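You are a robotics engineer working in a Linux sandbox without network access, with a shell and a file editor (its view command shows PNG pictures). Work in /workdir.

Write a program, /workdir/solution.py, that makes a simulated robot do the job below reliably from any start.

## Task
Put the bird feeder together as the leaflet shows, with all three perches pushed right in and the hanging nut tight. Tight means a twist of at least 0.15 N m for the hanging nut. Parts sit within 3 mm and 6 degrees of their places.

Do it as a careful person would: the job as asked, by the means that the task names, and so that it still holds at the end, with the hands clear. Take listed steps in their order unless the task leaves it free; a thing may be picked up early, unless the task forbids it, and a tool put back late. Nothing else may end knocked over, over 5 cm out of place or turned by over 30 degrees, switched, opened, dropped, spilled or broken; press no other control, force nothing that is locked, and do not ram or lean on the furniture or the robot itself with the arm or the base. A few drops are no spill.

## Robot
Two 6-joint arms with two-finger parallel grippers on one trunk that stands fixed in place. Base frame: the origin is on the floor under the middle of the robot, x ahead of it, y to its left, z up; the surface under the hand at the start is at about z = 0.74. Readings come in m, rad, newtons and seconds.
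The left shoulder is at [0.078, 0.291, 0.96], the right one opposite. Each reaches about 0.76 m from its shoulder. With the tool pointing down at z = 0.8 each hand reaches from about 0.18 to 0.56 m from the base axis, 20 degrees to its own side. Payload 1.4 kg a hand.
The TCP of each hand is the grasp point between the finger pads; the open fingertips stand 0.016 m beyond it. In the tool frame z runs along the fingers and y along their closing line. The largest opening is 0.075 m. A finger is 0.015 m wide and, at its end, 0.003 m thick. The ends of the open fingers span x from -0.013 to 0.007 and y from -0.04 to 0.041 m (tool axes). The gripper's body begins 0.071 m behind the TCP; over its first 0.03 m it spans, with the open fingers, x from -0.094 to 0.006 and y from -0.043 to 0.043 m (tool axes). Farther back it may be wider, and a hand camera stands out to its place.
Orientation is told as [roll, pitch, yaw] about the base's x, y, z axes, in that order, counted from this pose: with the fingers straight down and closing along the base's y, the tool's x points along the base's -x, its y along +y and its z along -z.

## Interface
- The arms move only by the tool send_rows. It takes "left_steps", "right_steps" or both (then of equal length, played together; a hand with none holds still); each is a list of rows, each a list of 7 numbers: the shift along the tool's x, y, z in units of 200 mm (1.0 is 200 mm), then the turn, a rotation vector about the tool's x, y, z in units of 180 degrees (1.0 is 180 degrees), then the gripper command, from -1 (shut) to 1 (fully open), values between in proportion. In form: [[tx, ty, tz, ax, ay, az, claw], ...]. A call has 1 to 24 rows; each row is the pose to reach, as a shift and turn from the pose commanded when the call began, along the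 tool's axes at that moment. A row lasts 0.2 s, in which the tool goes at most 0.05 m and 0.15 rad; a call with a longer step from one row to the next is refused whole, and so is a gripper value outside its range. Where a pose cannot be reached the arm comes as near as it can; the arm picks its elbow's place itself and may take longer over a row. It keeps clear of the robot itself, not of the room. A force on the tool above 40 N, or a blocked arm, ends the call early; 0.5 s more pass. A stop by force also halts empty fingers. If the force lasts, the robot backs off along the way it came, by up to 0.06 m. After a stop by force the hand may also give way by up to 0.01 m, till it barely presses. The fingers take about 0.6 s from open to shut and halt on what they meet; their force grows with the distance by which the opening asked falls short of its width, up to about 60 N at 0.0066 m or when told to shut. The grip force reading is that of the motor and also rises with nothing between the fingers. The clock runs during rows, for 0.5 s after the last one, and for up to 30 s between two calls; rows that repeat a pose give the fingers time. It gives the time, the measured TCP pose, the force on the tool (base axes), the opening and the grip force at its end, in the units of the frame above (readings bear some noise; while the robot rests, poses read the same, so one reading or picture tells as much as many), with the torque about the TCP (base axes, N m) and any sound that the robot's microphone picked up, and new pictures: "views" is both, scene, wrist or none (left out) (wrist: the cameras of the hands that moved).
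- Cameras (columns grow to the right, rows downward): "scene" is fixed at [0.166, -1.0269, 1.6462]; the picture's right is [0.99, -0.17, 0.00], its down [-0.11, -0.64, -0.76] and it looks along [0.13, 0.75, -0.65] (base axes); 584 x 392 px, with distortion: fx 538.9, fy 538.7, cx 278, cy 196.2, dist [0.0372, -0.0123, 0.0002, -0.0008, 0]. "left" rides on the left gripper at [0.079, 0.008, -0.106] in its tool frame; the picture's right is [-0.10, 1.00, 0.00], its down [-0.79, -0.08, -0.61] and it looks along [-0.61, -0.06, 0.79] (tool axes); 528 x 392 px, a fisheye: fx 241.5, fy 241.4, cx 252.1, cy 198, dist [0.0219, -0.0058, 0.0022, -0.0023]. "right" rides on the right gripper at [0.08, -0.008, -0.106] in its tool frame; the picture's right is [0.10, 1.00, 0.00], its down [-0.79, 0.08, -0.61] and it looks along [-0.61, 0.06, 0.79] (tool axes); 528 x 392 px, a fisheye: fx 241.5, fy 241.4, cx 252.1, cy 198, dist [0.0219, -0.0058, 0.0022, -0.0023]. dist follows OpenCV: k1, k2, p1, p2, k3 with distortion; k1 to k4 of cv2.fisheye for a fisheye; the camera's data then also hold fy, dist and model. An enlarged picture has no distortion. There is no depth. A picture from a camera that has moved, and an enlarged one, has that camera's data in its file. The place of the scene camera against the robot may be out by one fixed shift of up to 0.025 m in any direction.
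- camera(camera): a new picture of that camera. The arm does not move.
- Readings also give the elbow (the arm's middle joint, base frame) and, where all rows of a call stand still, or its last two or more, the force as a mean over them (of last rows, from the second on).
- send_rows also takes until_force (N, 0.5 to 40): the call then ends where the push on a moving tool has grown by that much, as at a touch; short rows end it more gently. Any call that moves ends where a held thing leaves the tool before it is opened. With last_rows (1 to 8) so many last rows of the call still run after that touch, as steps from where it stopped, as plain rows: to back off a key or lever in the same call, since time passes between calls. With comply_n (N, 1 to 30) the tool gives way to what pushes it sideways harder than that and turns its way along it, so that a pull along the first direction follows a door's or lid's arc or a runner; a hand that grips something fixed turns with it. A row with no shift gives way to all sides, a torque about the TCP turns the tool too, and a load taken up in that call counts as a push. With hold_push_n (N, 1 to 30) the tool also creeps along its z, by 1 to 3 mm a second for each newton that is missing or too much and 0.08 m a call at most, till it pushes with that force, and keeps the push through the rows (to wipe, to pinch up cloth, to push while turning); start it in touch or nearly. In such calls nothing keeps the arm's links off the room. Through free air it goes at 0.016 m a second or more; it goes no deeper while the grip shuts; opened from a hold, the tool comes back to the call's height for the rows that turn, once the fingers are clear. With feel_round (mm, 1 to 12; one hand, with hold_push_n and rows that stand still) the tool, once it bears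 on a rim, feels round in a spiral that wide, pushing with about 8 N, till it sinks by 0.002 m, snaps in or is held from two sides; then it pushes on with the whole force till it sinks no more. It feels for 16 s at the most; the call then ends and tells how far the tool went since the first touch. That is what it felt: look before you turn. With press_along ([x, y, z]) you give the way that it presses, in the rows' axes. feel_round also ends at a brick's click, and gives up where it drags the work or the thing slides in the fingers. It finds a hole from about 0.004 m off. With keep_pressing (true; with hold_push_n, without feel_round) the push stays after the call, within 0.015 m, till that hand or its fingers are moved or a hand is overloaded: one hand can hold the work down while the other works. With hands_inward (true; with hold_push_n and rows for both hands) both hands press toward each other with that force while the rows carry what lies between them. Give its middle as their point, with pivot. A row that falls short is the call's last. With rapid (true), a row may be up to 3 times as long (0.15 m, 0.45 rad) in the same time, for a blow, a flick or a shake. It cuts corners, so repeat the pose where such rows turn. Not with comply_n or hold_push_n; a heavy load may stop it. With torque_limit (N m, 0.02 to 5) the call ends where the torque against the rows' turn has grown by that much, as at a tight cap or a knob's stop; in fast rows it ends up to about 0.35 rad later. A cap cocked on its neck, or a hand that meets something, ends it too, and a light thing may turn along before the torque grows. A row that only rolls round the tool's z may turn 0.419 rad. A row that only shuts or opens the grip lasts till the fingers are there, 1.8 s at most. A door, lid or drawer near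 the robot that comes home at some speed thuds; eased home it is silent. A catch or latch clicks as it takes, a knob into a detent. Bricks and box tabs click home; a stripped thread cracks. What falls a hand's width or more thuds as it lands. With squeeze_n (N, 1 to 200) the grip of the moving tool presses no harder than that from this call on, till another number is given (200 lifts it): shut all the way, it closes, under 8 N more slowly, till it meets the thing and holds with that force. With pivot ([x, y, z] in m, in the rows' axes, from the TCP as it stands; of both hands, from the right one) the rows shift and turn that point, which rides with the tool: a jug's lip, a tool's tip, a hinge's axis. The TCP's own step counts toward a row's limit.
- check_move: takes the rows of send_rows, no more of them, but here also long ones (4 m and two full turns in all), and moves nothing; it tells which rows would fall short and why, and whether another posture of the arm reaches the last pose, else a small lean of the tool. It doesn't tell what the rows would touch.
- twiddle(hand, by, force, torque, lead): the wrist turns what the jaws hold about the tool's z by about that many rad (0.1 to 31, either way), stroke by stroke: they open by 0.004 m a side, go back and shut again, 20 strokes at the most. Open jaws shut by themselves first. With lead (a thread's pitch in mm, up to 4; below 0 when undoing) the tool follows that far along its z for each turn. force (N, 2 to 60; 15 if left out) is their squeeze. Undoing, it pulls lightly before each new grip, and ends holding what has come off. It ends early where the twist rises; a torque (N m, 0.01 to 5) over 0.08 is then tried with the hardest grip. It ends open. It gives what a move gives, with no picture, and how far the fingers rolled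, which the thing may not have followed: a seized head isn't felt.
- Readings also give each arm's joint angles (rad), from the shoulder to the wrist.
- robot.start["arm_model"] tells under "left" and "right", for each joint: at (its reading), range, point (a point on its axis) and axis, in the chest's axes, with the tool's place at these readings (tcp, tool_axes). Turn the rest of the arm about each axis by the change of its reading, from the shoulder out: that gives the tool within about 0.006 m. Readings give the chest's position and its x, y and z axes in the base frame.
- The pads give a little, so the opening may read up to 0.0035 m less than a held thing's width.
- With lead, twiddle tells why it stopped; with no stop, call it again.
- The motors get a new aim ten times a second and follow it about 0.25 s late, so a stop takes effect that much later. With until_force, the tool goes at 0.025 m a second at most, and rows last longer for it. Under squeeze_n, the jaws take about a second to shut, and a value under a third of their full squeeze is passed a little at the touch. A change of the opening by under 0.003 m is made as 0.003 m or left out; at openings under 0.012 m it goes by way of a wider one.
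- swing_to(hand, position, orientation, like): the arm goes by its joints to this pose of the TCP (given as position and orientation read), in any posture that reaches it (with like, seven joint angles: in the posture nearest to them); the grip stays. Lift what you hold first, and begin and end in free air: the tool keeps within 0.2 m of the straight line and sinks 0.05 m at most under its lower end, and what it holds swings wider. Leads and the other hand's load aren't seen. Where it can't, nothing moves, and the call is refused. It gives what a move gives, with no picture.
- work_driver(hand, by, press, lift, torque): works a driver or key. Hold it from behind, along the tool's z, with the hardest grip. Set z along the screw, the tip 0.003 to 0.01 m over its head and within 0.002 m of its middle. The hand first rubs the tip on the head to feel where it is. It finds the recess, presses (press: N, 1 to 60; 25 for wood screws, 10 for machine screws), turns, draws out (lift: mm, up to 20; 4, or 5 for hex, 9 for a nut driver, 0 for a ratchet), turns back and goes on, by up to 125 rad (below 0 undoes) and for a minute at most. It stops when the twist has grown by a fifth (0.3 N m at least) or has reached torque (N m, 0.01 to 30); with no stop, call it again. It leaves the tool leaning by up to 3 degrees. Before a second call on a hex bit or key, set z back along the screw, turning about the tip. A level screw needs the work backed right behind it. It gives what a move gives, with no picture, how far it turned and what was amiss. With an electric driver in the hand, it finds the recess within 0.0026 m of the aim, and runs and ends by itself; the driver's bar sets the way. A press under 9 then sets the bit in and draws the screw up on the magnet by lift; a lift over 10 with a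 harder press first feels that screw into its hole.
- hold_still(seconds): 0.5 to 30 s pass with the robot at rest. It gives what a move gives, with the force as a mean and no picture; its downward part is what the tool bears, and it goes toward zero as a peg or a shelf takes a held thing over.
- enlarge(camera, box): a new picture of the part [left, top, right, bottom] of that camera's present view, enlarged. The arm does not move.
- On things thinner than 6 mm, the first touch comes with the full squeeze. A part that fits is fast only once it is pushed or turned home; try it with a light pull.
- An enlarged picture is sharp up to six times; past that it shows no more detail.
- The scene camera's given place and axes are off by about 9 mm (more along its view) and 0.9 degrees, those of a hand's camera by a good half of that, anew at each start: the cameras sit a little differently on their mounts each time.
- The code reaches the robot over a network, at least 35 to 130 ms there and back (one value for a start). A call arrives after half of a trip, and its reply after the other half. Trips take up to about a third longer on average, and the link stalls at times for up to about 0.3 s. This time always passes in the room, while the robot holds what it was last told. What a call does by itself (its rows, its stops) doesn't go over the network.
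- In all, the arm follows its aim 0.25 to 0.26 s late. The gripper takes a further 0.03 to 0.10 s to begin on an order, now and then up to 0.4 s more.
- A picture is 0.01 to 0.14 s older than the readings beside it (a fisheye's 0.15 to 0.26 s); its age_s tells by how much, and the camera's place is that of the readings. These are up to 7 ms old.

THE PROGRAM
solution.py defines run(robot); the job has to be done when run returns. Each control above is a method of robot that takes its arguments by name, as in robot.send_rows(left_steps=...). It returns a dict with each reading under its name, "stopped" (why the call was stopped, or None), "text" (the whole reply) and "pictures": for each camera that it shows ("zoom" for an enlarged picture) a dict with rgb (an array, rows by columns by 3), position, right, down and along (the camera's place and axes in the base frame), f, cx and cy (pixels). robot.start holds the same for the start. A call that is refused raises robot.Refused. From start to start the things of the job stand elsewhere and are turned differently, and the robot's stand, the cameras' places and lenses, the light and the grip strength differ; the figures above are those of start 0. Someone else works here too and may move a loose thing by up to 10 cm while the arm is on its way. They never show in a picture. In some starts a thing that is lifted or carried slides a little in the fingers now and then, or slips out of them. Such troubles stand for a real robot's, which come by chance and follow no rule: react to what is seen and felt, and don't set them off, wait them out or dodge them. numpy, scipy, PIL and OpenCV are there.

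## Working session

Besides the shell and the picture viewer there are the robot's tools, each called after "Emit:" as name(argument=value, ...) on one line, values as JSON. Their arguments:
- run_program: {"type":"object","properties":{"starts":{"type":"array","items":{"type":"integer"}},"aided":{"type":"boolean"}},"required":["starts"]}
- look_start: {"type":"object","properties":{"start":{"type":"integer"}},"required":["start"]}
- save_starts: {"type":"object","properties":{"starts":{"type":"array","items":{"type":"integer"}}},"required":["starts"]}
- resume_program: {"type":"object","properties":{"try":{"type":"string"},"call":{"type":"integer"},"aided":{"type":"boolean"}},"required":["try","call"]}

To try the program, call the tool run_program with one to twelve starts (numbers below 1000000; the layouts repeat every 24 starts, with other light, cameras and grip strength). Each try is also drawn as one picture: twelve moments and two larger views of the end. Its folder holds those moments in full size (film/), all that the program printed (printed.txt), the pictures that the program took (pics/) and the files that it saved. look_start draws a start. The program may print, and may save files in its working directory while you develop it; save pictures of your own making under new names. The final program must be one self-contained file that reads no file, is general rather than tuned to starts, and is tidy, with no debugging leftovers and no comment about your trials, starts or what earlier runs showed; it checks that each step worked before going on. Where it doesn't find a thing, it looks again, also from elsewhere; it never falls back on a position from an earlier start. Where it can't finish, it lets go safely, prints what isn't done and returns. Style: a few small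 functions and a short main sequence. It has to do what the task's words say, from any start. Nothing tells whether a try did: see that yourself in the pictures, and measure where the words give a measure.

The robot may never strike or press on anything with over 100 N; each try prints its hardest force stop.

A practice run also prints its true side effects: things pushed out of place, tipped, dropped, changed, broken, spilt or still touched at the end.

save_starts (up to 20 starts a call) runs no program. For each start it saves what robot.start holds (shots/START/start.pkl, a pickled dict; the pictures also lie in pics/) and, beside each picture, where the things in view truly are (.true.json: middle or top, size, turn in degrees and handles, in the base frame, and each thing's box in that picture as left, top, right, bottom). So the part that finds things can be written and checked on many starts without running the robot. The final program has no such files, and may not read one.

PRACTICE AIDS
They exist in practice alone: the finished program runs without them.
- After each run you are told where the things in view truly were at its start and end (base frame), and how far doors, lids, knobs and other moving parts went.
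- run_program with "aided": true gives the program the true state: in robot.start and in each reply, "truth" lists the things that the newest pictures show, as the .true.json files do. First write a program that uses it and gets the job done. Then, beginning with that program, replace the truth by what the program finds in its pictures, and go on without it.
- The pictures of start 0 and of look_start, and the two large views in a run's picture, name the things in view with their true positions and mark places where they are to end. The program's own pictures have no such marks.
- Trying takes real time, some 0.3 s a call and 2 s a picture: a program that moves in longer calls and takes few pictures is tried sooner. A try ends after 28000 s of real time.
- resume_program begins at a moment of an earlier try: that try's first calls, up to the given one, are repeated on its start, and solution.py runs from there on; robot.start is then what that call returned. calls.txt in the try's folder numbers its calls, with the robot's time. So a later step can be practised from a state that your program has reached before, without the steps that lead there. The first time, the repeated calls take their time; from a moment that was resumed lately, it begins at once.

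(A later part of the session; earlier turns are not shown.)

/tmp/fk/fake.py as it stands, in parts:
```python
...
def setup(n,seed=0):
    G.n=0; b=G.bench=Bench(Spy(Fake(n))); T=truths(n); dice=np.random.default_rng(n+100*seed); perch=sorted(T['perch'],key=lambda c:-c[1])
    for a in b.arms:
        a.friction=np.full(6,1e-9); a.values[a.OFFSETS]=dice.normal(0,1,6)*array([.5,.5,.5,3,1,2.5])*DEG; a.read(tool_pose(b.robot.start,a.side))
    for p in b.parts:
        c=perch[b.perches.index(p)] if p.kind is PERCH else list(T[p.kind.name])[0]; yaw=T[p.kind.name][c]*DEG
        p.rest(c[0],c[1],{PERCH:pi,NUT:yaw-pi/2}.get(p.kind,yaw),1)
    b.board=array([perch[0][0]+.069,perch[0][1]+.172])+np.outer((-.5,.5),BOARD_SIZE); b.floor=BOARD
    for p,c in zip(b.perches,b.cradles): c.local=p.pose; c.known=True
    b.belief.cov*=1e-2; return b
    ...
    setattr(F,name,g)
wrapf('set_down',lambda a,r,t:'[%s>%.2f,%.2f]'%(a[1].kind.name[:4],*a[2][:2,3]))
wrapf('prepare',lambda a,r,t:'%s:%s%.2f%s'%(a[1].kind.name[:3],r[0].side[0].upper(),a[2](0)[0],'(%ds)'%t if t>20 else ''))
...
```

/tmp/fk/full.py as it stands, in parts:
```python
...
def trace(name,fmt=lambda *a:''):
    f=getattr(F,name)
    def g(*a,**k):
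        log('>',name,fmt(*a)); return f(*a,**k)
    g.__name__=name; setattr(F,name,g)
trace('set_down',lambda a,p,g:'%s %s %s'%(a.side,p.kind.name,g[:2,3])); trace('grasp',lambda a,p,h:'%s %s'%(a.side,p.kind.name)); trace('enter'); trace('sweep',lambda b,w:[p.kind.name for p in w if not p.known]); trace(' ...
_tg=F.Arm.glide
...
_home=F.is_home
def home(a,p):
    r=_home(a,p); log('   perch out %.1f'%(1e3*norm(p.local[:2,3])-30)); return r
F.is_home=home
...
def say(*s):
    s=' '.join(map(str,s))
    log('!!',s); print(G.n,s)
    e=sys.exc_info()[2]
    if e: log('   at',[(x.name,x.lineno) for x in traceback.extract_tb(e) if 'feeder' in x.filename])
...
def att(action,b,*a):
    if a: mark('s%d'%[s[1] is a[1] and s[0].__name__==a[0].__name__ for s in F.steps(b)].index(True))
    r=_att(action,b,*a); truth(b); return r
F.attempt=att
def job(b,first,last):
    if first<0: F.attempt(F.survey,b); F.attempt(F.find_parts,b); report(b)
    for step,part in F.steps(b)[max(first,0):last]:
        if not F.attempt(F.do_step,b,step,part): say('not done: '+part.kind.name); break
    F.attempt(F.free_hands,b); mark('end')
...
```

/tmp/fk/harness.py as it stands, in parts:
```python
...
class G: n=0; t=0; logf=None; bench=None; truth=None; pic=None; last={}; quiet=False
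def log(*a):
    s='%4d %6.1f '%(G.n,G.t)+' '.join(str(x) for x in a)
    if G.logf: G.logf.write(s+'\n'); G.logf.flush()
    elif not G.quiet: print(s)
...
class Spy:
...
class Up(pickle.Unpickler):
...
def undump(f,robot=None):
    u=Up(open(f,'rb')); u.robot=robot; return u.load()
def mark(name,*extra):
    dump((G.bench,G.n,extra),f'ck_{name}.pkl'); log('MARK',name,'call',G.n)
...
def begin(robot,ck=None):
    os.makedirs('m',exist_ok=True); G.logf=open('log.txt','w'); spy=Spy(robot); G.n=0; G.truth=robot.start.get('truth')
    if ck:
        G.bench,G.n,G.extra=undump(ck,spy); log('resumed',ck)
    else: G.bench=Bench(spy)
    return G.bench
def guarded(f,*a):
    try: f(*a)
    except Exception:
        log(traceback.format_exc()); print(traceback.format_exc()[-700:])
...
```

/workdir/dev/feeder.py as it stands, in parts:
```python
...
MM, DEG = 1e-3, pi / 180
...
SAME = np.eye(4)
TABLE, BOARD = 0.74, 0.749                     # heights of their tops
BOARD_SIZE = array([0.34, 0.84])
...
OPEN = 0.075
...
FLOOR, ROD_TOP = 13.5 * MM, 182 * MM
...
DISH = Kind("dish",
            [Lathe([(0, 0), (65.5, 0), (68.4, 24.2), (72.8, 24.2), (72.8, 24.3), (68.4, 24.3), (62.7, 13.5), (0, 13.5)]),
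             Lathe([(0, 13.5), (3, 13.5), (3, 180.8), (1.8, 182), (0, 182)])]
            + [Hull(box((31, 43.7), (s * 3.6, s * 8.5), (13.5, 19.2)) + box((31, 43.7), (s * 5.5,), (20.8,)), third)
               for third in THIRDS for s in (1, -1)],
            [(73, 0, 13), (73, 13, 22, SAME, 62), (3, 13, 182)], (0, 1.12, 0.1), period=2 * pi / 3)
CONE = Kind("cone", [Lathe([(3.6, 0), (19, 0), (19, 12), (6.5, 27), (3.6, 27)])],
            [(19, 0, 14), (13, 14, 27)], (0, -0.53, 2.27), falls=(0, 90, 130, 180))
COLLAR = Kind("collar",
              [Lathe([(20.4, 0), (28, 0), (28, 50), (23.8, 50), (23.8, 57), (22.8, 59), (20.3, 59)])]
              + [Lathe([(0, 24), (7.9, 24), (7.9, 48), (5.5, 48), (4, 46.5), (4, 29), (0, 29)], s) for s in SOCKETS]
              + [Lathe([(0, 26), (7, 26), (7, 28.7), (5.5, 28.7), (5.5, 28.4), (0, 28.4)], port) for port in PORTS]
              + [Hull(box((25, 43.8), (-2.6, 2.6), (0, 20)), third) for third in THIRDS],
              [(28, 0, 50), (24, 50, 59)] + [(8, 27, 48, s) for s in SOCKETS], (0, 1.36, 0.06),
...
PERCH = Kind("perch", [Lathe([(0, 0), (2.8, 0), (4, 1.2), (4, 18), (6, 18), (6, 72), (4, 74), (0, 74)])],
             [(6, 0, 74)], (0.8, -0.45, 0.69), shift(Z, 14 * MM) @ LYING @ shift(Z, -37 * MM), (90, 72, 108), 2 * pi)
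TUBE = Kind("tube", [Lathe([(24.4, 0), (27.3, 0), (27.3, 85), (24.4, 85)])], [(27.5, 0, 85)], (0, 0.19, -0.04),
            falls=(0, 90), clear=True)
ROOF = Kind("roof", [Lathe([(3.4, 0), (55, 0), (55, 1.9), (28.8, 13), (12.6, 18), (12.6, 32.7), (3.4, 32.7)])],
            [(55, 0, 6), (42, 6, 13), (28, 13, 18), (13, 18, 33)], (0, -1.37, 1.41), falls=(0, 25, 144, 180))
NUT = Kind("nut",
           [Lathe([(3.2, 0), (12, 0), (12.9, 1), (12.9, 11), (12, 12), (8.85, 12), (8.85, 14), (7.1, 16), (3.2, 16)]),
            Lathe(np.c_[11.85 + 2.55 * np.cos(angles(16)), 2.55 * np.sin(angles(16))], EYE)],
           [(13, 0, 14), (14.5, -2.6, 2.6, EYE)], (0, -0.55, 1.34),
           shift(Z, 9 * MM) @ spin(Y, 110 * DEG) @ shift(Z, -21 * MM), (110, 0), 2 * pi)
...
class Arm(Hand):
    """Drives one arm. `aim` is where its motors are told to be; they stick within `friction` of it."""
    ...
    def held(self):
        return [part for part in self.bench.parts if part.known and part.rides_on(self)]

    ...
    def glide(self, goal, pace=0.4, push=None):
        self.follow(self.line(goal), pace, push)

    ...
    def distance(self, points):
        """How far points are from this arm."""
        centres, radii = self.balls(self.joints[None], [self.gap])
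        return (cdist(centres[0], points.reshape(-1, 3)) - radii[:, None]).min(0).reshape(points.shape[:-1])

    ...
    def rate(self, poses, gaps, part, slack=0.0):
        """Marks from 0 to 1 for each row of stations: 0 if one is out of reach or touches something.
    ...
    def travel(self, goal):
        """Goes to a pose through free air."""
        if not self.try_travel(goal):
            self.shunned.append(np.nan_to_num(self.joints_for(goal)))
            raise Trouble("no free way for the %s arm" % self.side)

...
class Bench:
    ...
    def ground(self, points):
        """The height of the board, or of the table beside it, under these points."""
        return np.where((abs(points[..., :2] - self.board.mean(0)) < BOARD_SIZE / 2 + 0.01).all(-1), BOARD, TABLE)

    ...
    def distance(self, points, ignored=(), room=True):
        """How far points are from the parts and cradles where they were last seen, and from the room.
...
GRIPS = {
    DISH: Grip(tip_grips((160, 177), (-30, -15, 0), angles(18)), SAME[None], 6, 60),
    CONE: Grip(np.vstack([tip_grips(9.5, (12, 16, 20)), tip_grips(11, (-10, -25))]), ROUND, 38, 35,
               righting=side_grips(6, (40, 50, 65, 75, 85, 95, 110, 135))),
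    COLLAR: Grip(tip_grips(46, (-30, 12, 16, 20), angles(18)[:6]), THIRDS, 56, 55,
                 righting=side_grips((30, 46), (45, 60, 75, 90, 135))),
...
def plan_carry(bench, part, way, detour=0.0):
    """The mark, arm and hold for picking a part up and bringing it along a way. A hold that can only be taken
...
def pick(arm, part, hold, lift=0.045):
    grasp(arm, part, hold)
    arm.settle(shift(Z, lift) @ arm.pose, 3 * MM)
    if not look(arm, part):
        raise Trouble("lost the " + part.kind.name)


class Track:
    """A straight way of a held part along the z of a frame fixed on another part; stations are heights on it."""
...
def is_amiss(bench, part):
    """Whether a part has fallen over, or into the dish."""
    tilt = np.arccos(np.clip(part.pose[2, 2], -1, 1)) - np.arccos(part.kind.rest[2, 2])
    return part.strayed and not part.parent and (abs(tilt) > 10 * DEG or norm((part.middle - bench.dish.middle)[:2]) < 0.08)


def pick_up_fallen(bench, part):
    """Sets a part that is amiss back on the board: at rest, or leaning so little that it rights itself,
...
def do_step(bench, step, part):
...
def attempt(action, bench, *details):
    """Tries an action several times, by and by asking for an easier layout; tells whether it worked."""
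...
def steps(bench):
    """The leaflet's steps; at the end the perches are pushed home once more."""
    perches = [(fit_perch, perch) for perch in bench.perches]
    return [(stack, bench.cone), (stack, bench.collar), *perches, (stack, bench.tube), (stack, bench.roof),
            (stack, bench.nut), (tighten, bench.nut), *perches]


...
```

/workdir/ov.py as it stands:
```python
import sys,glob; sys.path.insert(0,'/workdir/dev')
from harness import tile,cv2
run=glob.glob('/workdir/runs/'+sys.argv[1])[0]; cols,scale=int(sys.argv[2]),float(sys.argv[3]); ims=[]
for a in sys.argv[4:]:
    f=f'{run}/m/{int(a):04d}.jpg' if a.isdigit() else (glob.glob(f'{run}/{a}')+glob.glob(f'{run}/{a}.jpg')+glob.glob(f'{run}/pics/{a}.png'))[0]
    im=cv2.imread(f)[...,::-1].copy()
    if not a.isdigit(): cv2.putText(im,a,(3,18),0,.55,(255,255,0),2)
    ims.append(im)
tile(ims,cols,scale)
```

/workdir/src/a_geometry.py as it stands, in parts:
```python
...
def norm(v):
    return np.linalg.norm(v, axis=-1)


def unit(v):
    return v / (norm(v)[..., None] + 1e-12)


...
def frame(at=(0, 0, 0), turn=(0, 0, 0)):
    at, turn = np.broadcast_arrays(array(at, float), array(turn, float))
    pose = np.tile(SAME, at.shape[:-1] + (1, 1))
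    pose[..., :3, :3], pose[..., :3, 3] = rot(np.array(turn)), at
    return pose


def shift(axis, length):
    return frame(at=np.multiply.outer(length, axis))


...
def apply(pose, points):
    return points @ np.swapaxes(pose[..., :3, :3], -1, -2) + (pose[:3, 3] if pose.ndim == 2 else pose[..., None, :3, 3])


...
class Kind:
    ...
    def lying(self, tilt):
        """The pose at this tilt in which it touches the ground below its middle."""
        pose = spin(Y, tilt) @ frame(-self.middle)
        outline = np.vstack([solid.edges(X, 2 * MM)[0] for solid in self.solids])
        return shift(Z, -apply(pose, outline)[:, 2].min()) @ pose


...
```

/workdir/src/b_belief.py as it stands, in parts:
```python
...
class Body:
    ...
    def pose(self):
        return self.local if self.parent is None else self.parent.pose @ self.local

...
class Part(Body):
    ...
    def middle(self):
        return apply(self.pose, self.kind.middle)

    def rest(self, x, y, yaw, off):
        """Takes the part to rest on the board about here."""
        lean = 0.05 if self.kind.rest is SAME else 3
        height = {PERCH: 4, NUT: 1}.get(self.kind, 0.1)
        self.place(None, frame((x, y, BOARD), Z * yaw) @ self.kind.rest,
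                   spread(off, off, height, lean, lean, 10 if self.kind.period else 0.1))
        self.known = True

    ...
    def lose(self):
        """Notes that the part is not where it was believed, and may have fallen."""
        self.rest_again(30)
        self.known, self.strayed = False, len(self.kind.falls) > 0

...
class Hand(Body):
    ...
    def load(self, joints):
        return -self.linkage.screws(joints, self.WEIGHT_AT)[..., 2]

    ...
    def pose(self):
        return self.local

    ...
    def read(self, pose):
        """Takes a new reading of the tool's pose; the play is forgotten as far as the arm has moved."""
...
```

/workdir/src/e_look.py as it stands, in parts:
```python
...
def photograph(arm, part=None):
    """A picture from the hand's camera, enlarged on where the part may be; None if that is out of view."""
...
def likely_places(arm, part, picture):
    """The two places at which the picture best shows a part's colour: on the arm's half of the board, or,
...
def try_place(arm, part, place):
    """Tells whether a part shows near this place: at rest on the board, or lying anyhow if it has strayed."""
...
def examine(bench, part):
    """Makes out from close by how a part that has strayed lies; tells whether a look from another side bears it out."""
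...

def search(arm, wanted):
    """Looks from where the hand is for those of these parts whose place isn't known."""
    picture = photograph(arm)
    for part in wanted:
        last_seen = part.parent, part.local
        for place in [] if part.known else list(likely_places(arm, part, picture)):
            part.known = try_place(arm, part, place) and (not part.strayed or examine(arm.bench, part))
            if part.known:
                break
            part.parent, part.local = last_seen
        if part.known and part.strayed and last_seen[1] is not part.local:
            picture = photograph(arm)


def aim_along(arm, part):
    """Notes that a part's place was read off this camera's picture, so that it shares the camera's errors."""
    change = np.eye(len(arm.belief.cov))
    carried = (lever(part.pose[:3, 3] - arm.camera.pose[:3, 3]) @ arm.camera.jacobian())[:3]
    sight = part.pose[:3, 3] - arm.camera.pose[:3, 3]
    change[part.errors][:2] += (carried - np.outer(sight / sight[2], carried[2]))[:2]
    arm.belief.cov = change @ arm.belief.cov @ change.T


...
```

```bash
cd /workdir && cat > /tmp/e.py <<'E'
import sys; sys.path.insert(0,'dev'); from ed import *
cut('e_look.py','def search(arm','def aim_along','''def search(arm, wanted):
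    """Looks from where the hand is for those of these parts whose place isn't known."""
    picture = photograph(arm)
    for part in [part for part in wanted if not part.known]:
        last_seen, start = (part.parent, part.local), arm.joints
        for place in list(likely_places(arm, part, picture)):
            part.known = try_place(arm, part, place) and (not part.strayed or examine(arm.bench, part))
            if part.known:
                break
            part.parent, part.local = last_seen
        if norm(arm.joints - start) > 0.01:
            picture = photograph(arm)


''')
import re
s=open('dev/fake.py').read().replace('b.floor=BOARD','b.calibrated=True').replace("*a[2][:2,3])","*a[1].pose[:2,3])"); open('dev/fake.py','w').write(s)
s=open('dev/full.py').read()
s=s.replace("(a.side,p.kind.name,g[:2,3])","(a.side,p.kind.name,np.reshape(g,(-1,4,4))[0,:3,2:].T.round(2).tolist())").replace("trace('check_not_dropped');","trace('examine',lambda b,p:p.kind.name); trace('try_place',lambda a,p,x:'%s %s %s'%(a.side,p.kind.name,x) ); trace('pick_up_fallen',lambda b,p:'%s %s %s'%(p.kind.name,p.middle.round(3).tolist(),p.pose[:3,2]));")
s=s.replace("""def home(a,p):
    r=_home(a,p);""","""def home(a,p,s):
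    r=_home(a,p,s);""")
s=s.replace("""    if a: mark('s%d'%[s[1] is a[1] and s[0].__name__==a[0].__name__ for s in F.steps(b)].index(True))
""","""    if a: mark('s%d'%G.step)
""").replace("for step,part in F.steps(b)[max(first,0):last]:","for G.step,(step,part) in list(enumerate(F.steps(b)))[max(first,0):last]:")
s+='''_seat=F.check_seat
def seat(a,p,*k):
    r=_seat(a,p,*k); log('   seat',p.kind.name,(r*1e3).round(1)); return r
F.check_seat=seat
_probe=F.Track.probe
def probe(self,*a):
    log('   probe'); r=_probe(self,*a); log('   probe',r,(self.aside[:3,3]*1e3).round(1)); return r
F.Track.probe=probe
def where(b,part):
    if not G.truth: return
    b.robot.camera(camera='scene'); T=[t for t in G.truth if t['name'].split()[-1]==part.kind.name]
    if T: t=min(T,key=lambda t:norm(t['centre']-part.middle)); log('   TRUE',t['name'],t['centre'],t.get('tilt'),'believed',part.known,part.middle.round(3).tolist(),'tilt %.0f'%(np.arccos(part.pose[2,2].clip(-1,1))/DEG))
G.drop=None
_send2=F.Arm.send
def send2(self,aims,loaded,**k):
    if G.drop and self.held and G.drop(self,aims):
        G.drop=None; j=len(aims)//2; log('!! injected drop',self.held[0].kind.name); held=self.held; gripped=self.gripped; self.gripped=0
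        if j: _send2(self,aims[:j],True)
        self.claw=min(1,2*(self.gap+.006)/OPEN-1); _send2(self,(aims[j:]+aims[-1:]*3)[:3],True); self.claw=-1; self.gripped=gripped
        return _send2(self,[self.aim]*4,True)
    return _send2(self,aims,loaded,**k)
F.Arm.send=send2
'''
open('dev/full.py','w').write(s)
s=open('dev/harness.py').read()
s=s.replace("""    u=Up(open(f,'rb')); u.robot=robot; return u.load()
""","""    u=Up(open(f,'rb')); u.robot=robot; o=u.load(); b=o[0] if isinstance(o,tuple) else o
    if not hasattr(b,'calibrated'):
        b.calibrated=b.floor==BOARD; b.dice=np.random.default_rng(0)
        for x in b.belief.bodies: x.strayed=False; x.gripped=0; x.shunned=[]
    return o
""")
open('dev/harness.py','w').write(s)
E
python3 /tmp/e.py && python3 build.py && cat > dev/exp_drop.py <<'E'
import sys; sys.path.insert(0,'/workdir/dev')
import full
from full import *
def recover(b,part):
    where(b,part)
    ok=F.attempt(lambda b:F.do_step(b,lambda b,p:None,None),b); where(b,part); log('RECOVERED',ok); return ok
def cone(robot):
    os.makedirs('m',exist_ok=True); G.logf=open('log.txt','w'); G.n=101; G.truth=robot.start.get('truth')
    b=G.bench=undump('/workdir/runs/066_start37/m/0101.pkl',Spy(robot))[0]; b.cone.lose()
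    guarded(recover,b,b.cone); mark('end')
def drops(b,plan,seed):
    dice=np.random.default_rng(seed)
    for k,(name,how) in enumerate(plan):
        part=getattr(b,name) if name!='perch' else b.perches[0]; mark('d%d'%k)
        if not part.known or is_amiss(b,part): continue
        for _ in range(60):
            at=b.dish.middle[:2]+dice.normal(0,{'dish':.03,'board':.1}[how],2); h=dice.uniform(.1,.2) if how=='board' else .2
            if how=='board' and (norm(at-b.dish.middle[:2])<.13 or (abs(at-b.board.mean(0))>BOARD_SIZE/2-.06).any()): continue
            goal=frame((*at,BOARD+h),Z*dice.uniform(-pi,pi))@part.kind.rest
            m,arm,hold=plan_carry(b,part,goal[None])
            if m>.1 and b.distance(apply(goal,part.kind.skin),[part]).min()>.005 and b.distance(apply(shift(Z,-h)@goal,part.kind.skin),[part,b.dish],False).min()>.01: break
        else: log('no plan',name); continue
        try:
            F.pick(arm,part,hold); goals=goal@GRIPS[part.kind].turns@inv(part.local)
            arm.travel(goals[arm.rate(goals[:,None],[arm.gap],part,.004).argmax()]); log('DROP',name,how,at.round(3).tolist(),round(h,2))
            G.drop=lambda *a:True; arm.glide(shift(unit(dice.normal(0,1,3)*[1,1,0]),.012)@arm.pose,.25)
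        except Trouble as e: say(e)
        recover(b,part)
def main(robot,ck,plan,seed=0):
    b=begin(robot,glob.glob('/workdir/runs/%s*/ck_%s.pkl'%ck)[0]); guarded(drops,b,plan,seed); mark('end')
E
cat > solution.py <<'E'
import sys; sys.path.insert(0,'/workdir/dev')
import exp_drop
def run(robot): exp_drop.cone(robot)
E
cat > /tmp/q.py <<'E'
import sys; sys.path.insert(0,'/workdir/dev')
from full import *
for k in (CONE,COLLAR,PERCH,TUBE,ROOF,NUT): print(k.name,[(round(t/DEG),round(1e3*apply(k.lying(t),k.middle)[2],1)) for t in k.falls],abs(k.lying(np.arccos(k.rest[2,2]))-k.rest).max().round(4))
print(abs(DISH.lying(0)-SAME).max())
b=undump('/workdir/runs/066_start37/m/0101.pkl')[0]; b.cone.lose(); b.good=.15
def fake(arm,part,hold,lift): print('   pick',arm.side,hold[:3,2].round(2),lift)
def fake2(arm,part,goal): print('   goal',goal[:3,3].round(2),'tilt %.0f'%(np.arccos(goal[2,2])/DEG))
F.pick,F.set_down,F.park=fake,fake2,lambda a:0
for name,at in (('cone',(.68,-.21)),('cone',(.42,.05)),('collar',(.45,.2)),('tube',(.45,.25)),('nut',(.5,-.06))):
  p=getattr(b,name); keep=p.local
  for tilt in p.kind.falls[(name!='nut'):]:
    for yaw in (0,2,4):
        p.local=frame((*at,b.ground(array(at))+FLOOR*(name=='nut')),Z*yaw)@p.kind.lying(tilt); p.known=p.strayed=True; t=time.time()
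        G.quiet=True
        try: print(name,at,round(tilt/DEG),yaw,end=''); F.pick_up_fallen(b,p)
        except Trouble as e: print('  ',e)
  p.local=keep; p.strayed=False; print('%.1fs'%(time.time()-t))
E
python3 /tmp/q.py 2>&1 | paste -sd' ' | sed 's/ \(cone\|collar\|tube\|nut\|perch\|roof\) \([[(]\)/\n\1 \2/g' | cut -c1-200 | head -60
```

```text
cone [(0, np.float64(13.5)), (90, np.float64(19.0)), (130, np.float64(13.7)), (180, np.float64(13.5))] 0.0
collar [(0, np.float64(29.5)), (-30, np.float64(39.5)), (-90, np.float64(30.8)), (180, np.float64(29.5))] 0.0
perch [(90, np.float64(6.0)), (72, np.float64(14.9)), (108, np.float64(16.5))] 0.008
tube [(0, np.float64(42.5)), (90, np.float64(27.3))] 0.0
roof [(0, np.float64(16.5)), (25, np.float64(38.2)), (144, np.float64(20.5)), (180, np.float64(16.2))] 0.0
nut [(110, np.float64(8.8)), (0, np.float64(21.1))] 0.0001 0.0
cone (0.68, -0.21) 90 0   pick right [-0.71  0.    0.71] 0.045    goal [ 0.59 -0.11  0.77] tilt 90
cone (0.68, -0.21) 90 2   pick right [-1.    0.   -0.09] 0.045    goal [ 0.61 -0.14  0.76] tilt 35
cone (0.68, -0.21) 90 4   pick right [-0.91  0.   -0.42] 0.045    goal [ 0.49 -0.22  0.76] tilt 35
cone (0.68, -0.21) 130 0   cannot pick up the fallen cone
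cone (0.68, -0.21) 130 2   pick right [-1.    0.    0.09] 0.045    goal [ 0.33 -0.18  0.77] tilt 90
cone (0.68, -0.21) 130 4   pick right [-1.    0.   -0.09] 0.045    goal [ 0.52 -0.2   0.76] tilt 50
cone (0.68, -0.21) 180 0   pick right [-0.71  0.    0.71] 0.045    goal [ 0.52 -0.22  0.77] tilt 130
cone (0.68, -0.21) 180 2   pick right [-0.71  0.    0.71] 0.045    goal [ 0.55 -0.34  0.77] tilt 130
cone (0.68, -0.21) 180 4   pick right [-0.71  0.    0.71] 0.045    goal [ 0.56 -0.26  0.77] tilt 130 1.8s
cone (0.42, 0.05) 90 0   pick right [-1.    0.   -0.09] 0.045    goal [0.37 0.   0.76] tilt 35
cone (0.42, 0.05) 90 2   pick left [-0.77  0.   -0.64] 0.045    goal [0.33 0.04 0.76] tilt 20
cone (0.42, 0.05) 90 4   pick right [-0.64  0.   -0.77] 0.045    goal [0.34 0.06 0.76] tilt 20
cone (0.42, 0.05) 130 0   pick left [-0.71  0.    0.71] 0.045    goal [0.37 0.12 0.77] tilt 90
cone (0.42, 0.05) 130 2   pick left [-1.    0.   -0.09] 0.045    goal [0.35 0.23 0.76] tilt 50
cone (0.42, 0.05) 130 4   pick right [-1.    0.   -0.09] 0.045    goal [0.34 0.03 0.76] tilt 50
cone (0.42, 0.05) 180 0   pick left [-0.71  0.    0.71] 0.045    goal [0.32 0.31 0.77] tilt 90
cone (0.42, 0.05) 180 2   pick right [-0.71  0.    0.71] 0.045    goal [0.34 0.02 0.77] tilt 90
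cone (0.42, 0.05) 180 4   pick right [-0.71  0.    0.71] 0.045    goal [ 0.33 -0.03  0.77] tilt 130 2.7s
collar (0.45, 0.2) -30 0   pick left [ 0.5   0.   -0.87] 0.045    goal [0.47 0.18 0.75] tilt 0
collar (0.45, 0.2) -30 2   pick left [ 0.25  0.43 -0.87] 0.045    goal [0.46 0.24 0.75] tilt 0
collar (0.45, 0.2) -30 4   pick left [ 0.47  0.17 -0.87] 0.045    goal [0.44 0.2  0.75] tilt 0
collar (0.45, 0.2) -90 0   pick left [-0.71  0.   -0.71] 0.045    goal [0.39 0.22 0.75] tilt 0
collar (0.45, 0.2) -90 2   pick left [-0.97  0.   -0.26] 0.045    goal [0.44 0.21 0.76] tilt 20
collar (0.45, 0.2) -90 4   pick left [-0.71  0.    0.71] 0.045    goal [0.45 0.21 0.78] tilt 90
collar (0.45, 0.2) 180 0   pick left [-0.71  0.    0.71] 0.045    goal [0.4  0.25 0.78] tilt 90
collar (0.45, 0.2) 180 2   pick left [-0.71  0.    0.71] 0.045    goal [0.33 0.26 0.78] tilt 90
collar (0.45, 0.2) 180 4   pick left [-0.71  0.    0.71] 0.045    goal [0.47 0.21 0.78] tilt 90 2.2s
tube (0.45, 0.25) 90 0   pick left [-0.97  0.   -0.26] 0.045    goal [0.47 0.26 0.76] tilt 20
tube (0.45, 0.25) 90 2   pick left [-0.71  0.   -0.71] 0.045    goal [0.42 0.26 0.75] tilt 0
tube (0.45, 0.25) 90 4   pick left [-0.71  0.   -0.71] 0.045    goal [0.43 0.26 0.75] tilt 0 2.9s
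nut (0.5, -0.06) 110 0   cannot pick up the fallen nut
nut (0.5, -0.06) 110 2   cannot pick up the fallen nut
nut (0.5, -0.06) 110 4   cannot pick up the fallen nut
nut (0.5, -0.06) 0 0   cannot pick up the fallen nut
nut (0.5, -0.06) 0 2   cannot pick up the fallen nut
nut (0.5, -0.06) 0 4   cannot pick up the fallen nut 0.1s
```

Emit:
resume_program(try="066_start37", call=101, aided=true)

```text
start 37: the program ran to its end; ended at 249 s after 49 calls; force stops 0; side effects: none; picture: runs/067_start37/film.png
truly, at the start (base frame, m): feeder dish middle [0.483, -0.054, 0.84], turned 81.0 degrees; seed cone middle [0.358, 0.017, 0.762], turned 94.0 degrees; port collar middle [0.509, 0.14, 0.778], turned 49.0 degrees; perch middle [0.422, -0.223, 0.763], turned -90.0 degrees; perch middle [0.422, -0.283, 0.763], turned -90.0 degrees; perch middle [0.422, -0.343, 0.763], turned -90.0 degrees; seed tube middle [0.519, 0.337, 0.791], turned 134.0 degrees; feeder roof middle [0.654, -0.381, 0.765], turned 87.0 degrees; hanging nut middle [0.509, -0.455, 0.758], turned 135.0 degrees; bird feeder parts board middle [0.489, -0.052, 0.751], turned -90.0 degrees
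truly, at the end (base frame, m): feeder dish middle [0.483, -0.054, 0.84], turned 81.0 degrees; seed cone middle [0.602, -0.045, 0.762], turned -8.0 degrees; port collar middle [0.509, 0.14, 0.778], turned 49.0 degrees; perch middle [0.422, -0.223, 0.763], turned -90.0 degrees; perch middle [0.422, -0.283, 0.763], turned -90.0 degrees; perch middle [0.422, -0.343, 0.763], turned -90.0 degrees; seed tube middle [0.519, 0.337, 0.791], turned 134.0 degrees; feeder roof middle [0.654, -0.381, 0.765], turned 87.0 degrees; hanging nut middle [0.509, -0.455, 0.758], turned 135.0 degrees; bird feeder parts board middle [0.489, -0.052, 0.751], turned -90.0 degrees
```

```bash
cd /workdir && cut -c1-170 runs/067*/log.txt | head -70; python3 ov.py '067*' 5 0.48 $(grep 'see . cone' runs/067*/log.txt | awk '{print $1}' | head -15)
```

```text
 102    0.0    TRUE seed cone [0.695, -0.208, 0.753] 128 believed False [0.47, -0.061, 0.762] tilt 0
 104  180.2 see R dish ok agree 0.76 chi 5.6 size 200 [-0.8 -3.  -0.9 -0.4 -0.1  0.2] 0.5s
 105  180.2 see R roof ok agree 0.99 chi 0.2 size 144 [ 0.7 -0.1 -0.4  0.   0.  -0. ] 0.1s
 106  180.2 see L collar ok agree 0.85 chi 3.6 size 139 [-0.3 -0.1 -0.5  0.2  0.1 -0. ] 0.5s
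 107  180.2 see L tube NO agree 0.00 chi 0.3 size 80 [-0.6 -1.  -0.1 -0.   0.  -0. ] 0.1s
 108  180.2 see R perch ok agree 0.98 chi 1.0 size 123 [ 0.2 -0.2 -0.3 -0.   0.   0.1] 0.2s
 109  180.2 see R perch ok agree 0.97 chi 0.2 size 130 [ 0.1 -0.1 -0.1 -0.  -0.   0. ] 0.2s
 110  180.2 see R perch ok agree 0.97 chi 0.1 size 130 [ 0.2  0.1 -0.3 -0.  -0.1  0. ] 0.2s
 111  180.2 see R nut ok agree 0.95 chi 0.3 size 69 [ 0.7 -0.3 -0.7  0.1  0.   0.1] 0.4s
 111  180.2 > sweep ['cone']
 113  186.7 > try_place right cone [ 0.68 -0.21]
 114  186.7 see R cone ok agree 0.82 chi 0.9 size 74 vs 0.32 [ 5.6 -0.7 -0.1  2.6  0.4  6.6] 2.2s
 114  186.7 > examine cone
 115  192.6 > try_place right cone [ 0.68 -0.21]
 116  192.6 see R cone ok agree 0.97 chi 1.2 size 102 vs 0.16 [ 4.6 -4.8 -3.2 -3.5  2.8  1.5] 2.3s
 118  197.5 see R cone ok agree 0.75 chi 3.5 size 110 [-0.5  2.7  0.3 -0.   0.2  0.8] 0.2s
 119  197.5 > pick_up_fallen cone [0.684, -0.218, 0.751] [-0.76  0.2  -0.62]
 119  197.5 > grasp right cone
 123  207.4 see R cone ok agree 0.74 chi 1.6 size 173 [ 0.   1.1  1.4  1.1 -0.3  1.1] 0.2s
 128  213.0 see R cone ok agree 0.80 chi 5.3 size 200 [-1.5 -1.  -1.8 -0.1  0.4  0. ] 0.2s
 134  221.6    grip r 0.037 [-1.1, -0.2, 0.3]
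 137  224.9 see R cone ok agree 0.85 chi 5.6 size 184 [ 0.2  0.3  4.8  0.  -0.1 -0.1] 0.4s
 137  224.9 > set_down right cone [[0.08, 0.76, 0.64], [0.59, -0.05, 0.76]]
 140  234.2 see R cone ok agree 0.97 chi 0.1 size 183 [-0.1 -0.   0.3 -0.   0.1 -0.1] 0.3s
 143  238.1 > let_go 
 147  244.2 see R cone ok agree 0.94 chi 6.1 size 110 [ -3.8 -19.1  -0.5  -0.3  -0.1  -0.3] 0.4s
 149  249.0    truth [('dish', 0.0, 0, 0)]
 150  249.0    TRUE seed cone [0.602, -0.045, 0.762] 0 believed True [0.592, -0.043, 0.762] tilt 0
 150  249.0 RECOVERED True
 150  249.0 MARK end call 150
```

View /workdir/pics/m.png

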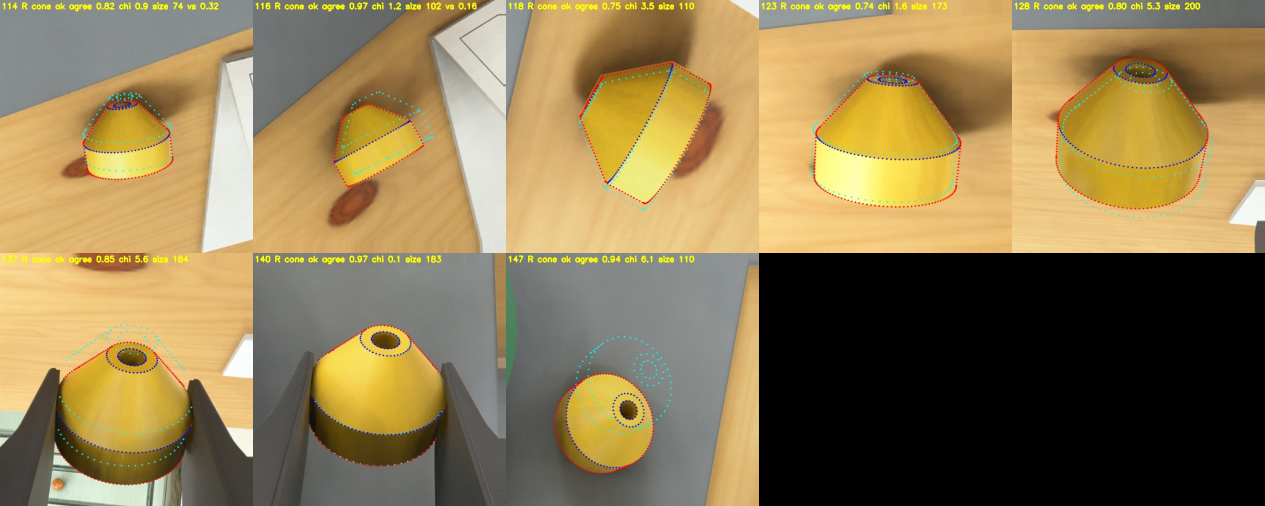

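```bash
cd /workdir; ls | head -40; cat solution.py | head -20; cat /tmp/fk/out.txt | tail -40; wc -l src/*.py; ps aux | grep python | head
```

```text
__pycache__
build.py
dev
last.sh
mont.py
ov.py
pics
runs
shots
solution.py
src
start0
sum.sh
import sys; sys.path.insert(0,'/workdir/dev')
import exp_drop
def run(robot): exp_drop.cone(robot)
0 con:L0.41 col:L0.65 per:R0.25 [dish>0.43,0.01] per:R0.25(20s) [dish>0.28,0.05] per:R0.25 tub:L1.00 [dish>0.34,-0.08] roo:R0.75(30s) nut:R0.15 turn:0.62 | 344 calls 74s
1 con:L0.30 [dish>0.32,0.33] col:L0.59 per:L0.22 per:L0.20 [dish>0.49,0.10] per:R0.25 tub:L1.00 [dish>0.36,0.35] roo:L0.75(26s) [nut>0.30,-0.02] nut:L0.33 turn:0.71 | 356 calls 65s
2 con:L0.38 col:L0.31 per:R0.45 per:L0.26 [dish>0.35,0.06] per:R0.46 tub:L1.00 roo:R0.71 nut:R0.23 turn:0.19 | 306 calls 19s
3 con:L0.34 [dish>0.40,0.18] col:L0.59 per:R0.45 per:L0.37 [dish>0.45,0.13] per:R0.45 tub:L1.00 [dish>0.39,0.01] roo:R0.71 [nut>0.53,-0.34] nut:R0.41 turn:0.62 | 353 calls 59s
4 con:L0.26 col:L0.44 per:R0.25 per:L0.21 [dish>0.48,0.14] per:R0.25 tub:L1.00 [dish>0.36,-0.06] roo:R0.75(26s) nut:R0.37 turn:0.68 | 333 calls 49s
5 [dish>0.28,-0.01] [cone>0.38,0.04] con:R0.41(23s) col:L0.48 per:L0.25 per:R0.20 [dish>0.42,0.22] per:R0.25 tub:L1.00 roo:L0.69 nut:R0.45 turn:0.78 | 337 calls 43s
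6 con:R0.41 col:L0.21 per:R0.45 per:L0.30 [dish>0.40,0.05] per:R0.46 tub:L1.00 roo:R0.71 [nut>0.33,-0.09] nut:R0.41 turn:0.28 | 322 calls 32s
7 [dish>0.43,0.27] con:L0.41 col:L0.54 [dish>0.43,-0.02] per:R0.46(31s) per:R0.46 [dish>0.47,-0.13] per:R0.46 tub:L1.00 [dish>0.43,-0.15] roo:R0.67 nut:R0.37 turn:0.50 | 360 calls 73s
8 con:L0.33 col:L0.26 per:L0.25 per:R0.25 [dish>0.47,0.05] per:R0.25 tub:L1.00 [dish>0.36,0.30] roo:L0.75(27s) [nut>0.40,-0.30] nut:R0.39 turn:0.83 | 348 calls 63s
9 con:L0.41 col:L0.57 per:R0.25 per:L0.25 [dish>0.46,-0.02] per:R0.25 tub:L1.00 [dish>0.28,-0.04] roo:R0.75(33s) nut:R0.37 turn:0.66 | 318 calls 54s
10 con:L0.42 col:L0.58 per:R0.34 per:L0.17 [dish>0.37,-0.01] per:R0.34 tub:L1.00 [dish>0.35,-0.05] roo:R0.75(31s) nut:R0.41 turn:0.57 | 313 calls 51s
11 con:L0.32 col:L0.16 per:L0.25 per:R0.25 [dish>0.32,0.20] per:L0.25 tub:L1.00 roo:L0.75 nut:R0.45 turn:0.83 | 320 calls 29s
12 con:R0.41 col:L0.49 per:R0.25 per:R0.18 [dish>0.48,0.20] per:R0.25 tub:L1.00 [dish>0.38,-0.07] roo:R0.75(44s) [nut>0.30,0.08] nut:L0.41(22s) turn:0.74 | 336 calls 93s
13 con:R0.29 [dish>0.40,0.23] col:L0.66 per:R0.38 per:R0.25 [dish>0.40,0.10] per:R0.46 tub:L1.00 roo:R0.69 [nut>0.52,-0.17] nut:R0.41 turn:0.61 | 343 calls 51s
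14 con:L0.15 [dish>0.43,0.21] col:L0.50 per:L0.45 per:R0.41 [dish>0.43,0.12] per:R0.45 tub:L1.00 [dish>0.39,0.19] roo:R0.69 nut:R0.41 turn:0.36 | 346 calls 45s
15 con:L0.41 col:L0.22 per:L0.20 per:R0.19 per:R0.18 tub:L1.00 roo:R0.75 [nut>0.36,-0.16] nut:R0.41 turn:0.73 | 311 calls 26s
16 !!the left arm has no way out(free_hands) !!the left arm has no way out(free_hands) | 2 calls 0s
17 con:L0.36 col:L0.43 per:L0.21 per:R0.21 [dish>0.34,0.12] per:R0.21 tub:L1.00 roo:R0.71 nut:R0.41 turn:0.64 | 311 calls 33s
18 con:L0.18 [dish>0.37,0.23] col:L0.58 per:R0.41 [dish>0.47,-0.02] per:R0.46(28s) [dish>0.48,-0.10] per:R0.45(20s) tub:L1.00 [dish>0.48,-0.19] roo:R0.75(32s) [nut>0.30,0.02] nut:L0.45(20s) turn:0.72 | 363 calls 122s
19 con:L0.23 [dish>0.47,0.25] col:L0.59 per:L0.42 per:L0.29 [dish>0.45,-0.01] per:R0.45 tub:L1.00 [dish>0.36,0.11] roo:R0.66(26s) nut:R0.41 turn:0.71 | 336 calls 64s
  286 src/a_geometry.py
  235 src/b_belief.py
  222 src/c_vision.py
  293 src/d_arm.py
  322 src/e_look.py
  293 src/f_handle.py
  251 src/g_perch.py
   69 src/h_job.py
 1971 total
agent    11663  0.0  0.0   4320  2652 ?        S    21:56   0:00 grep python
```

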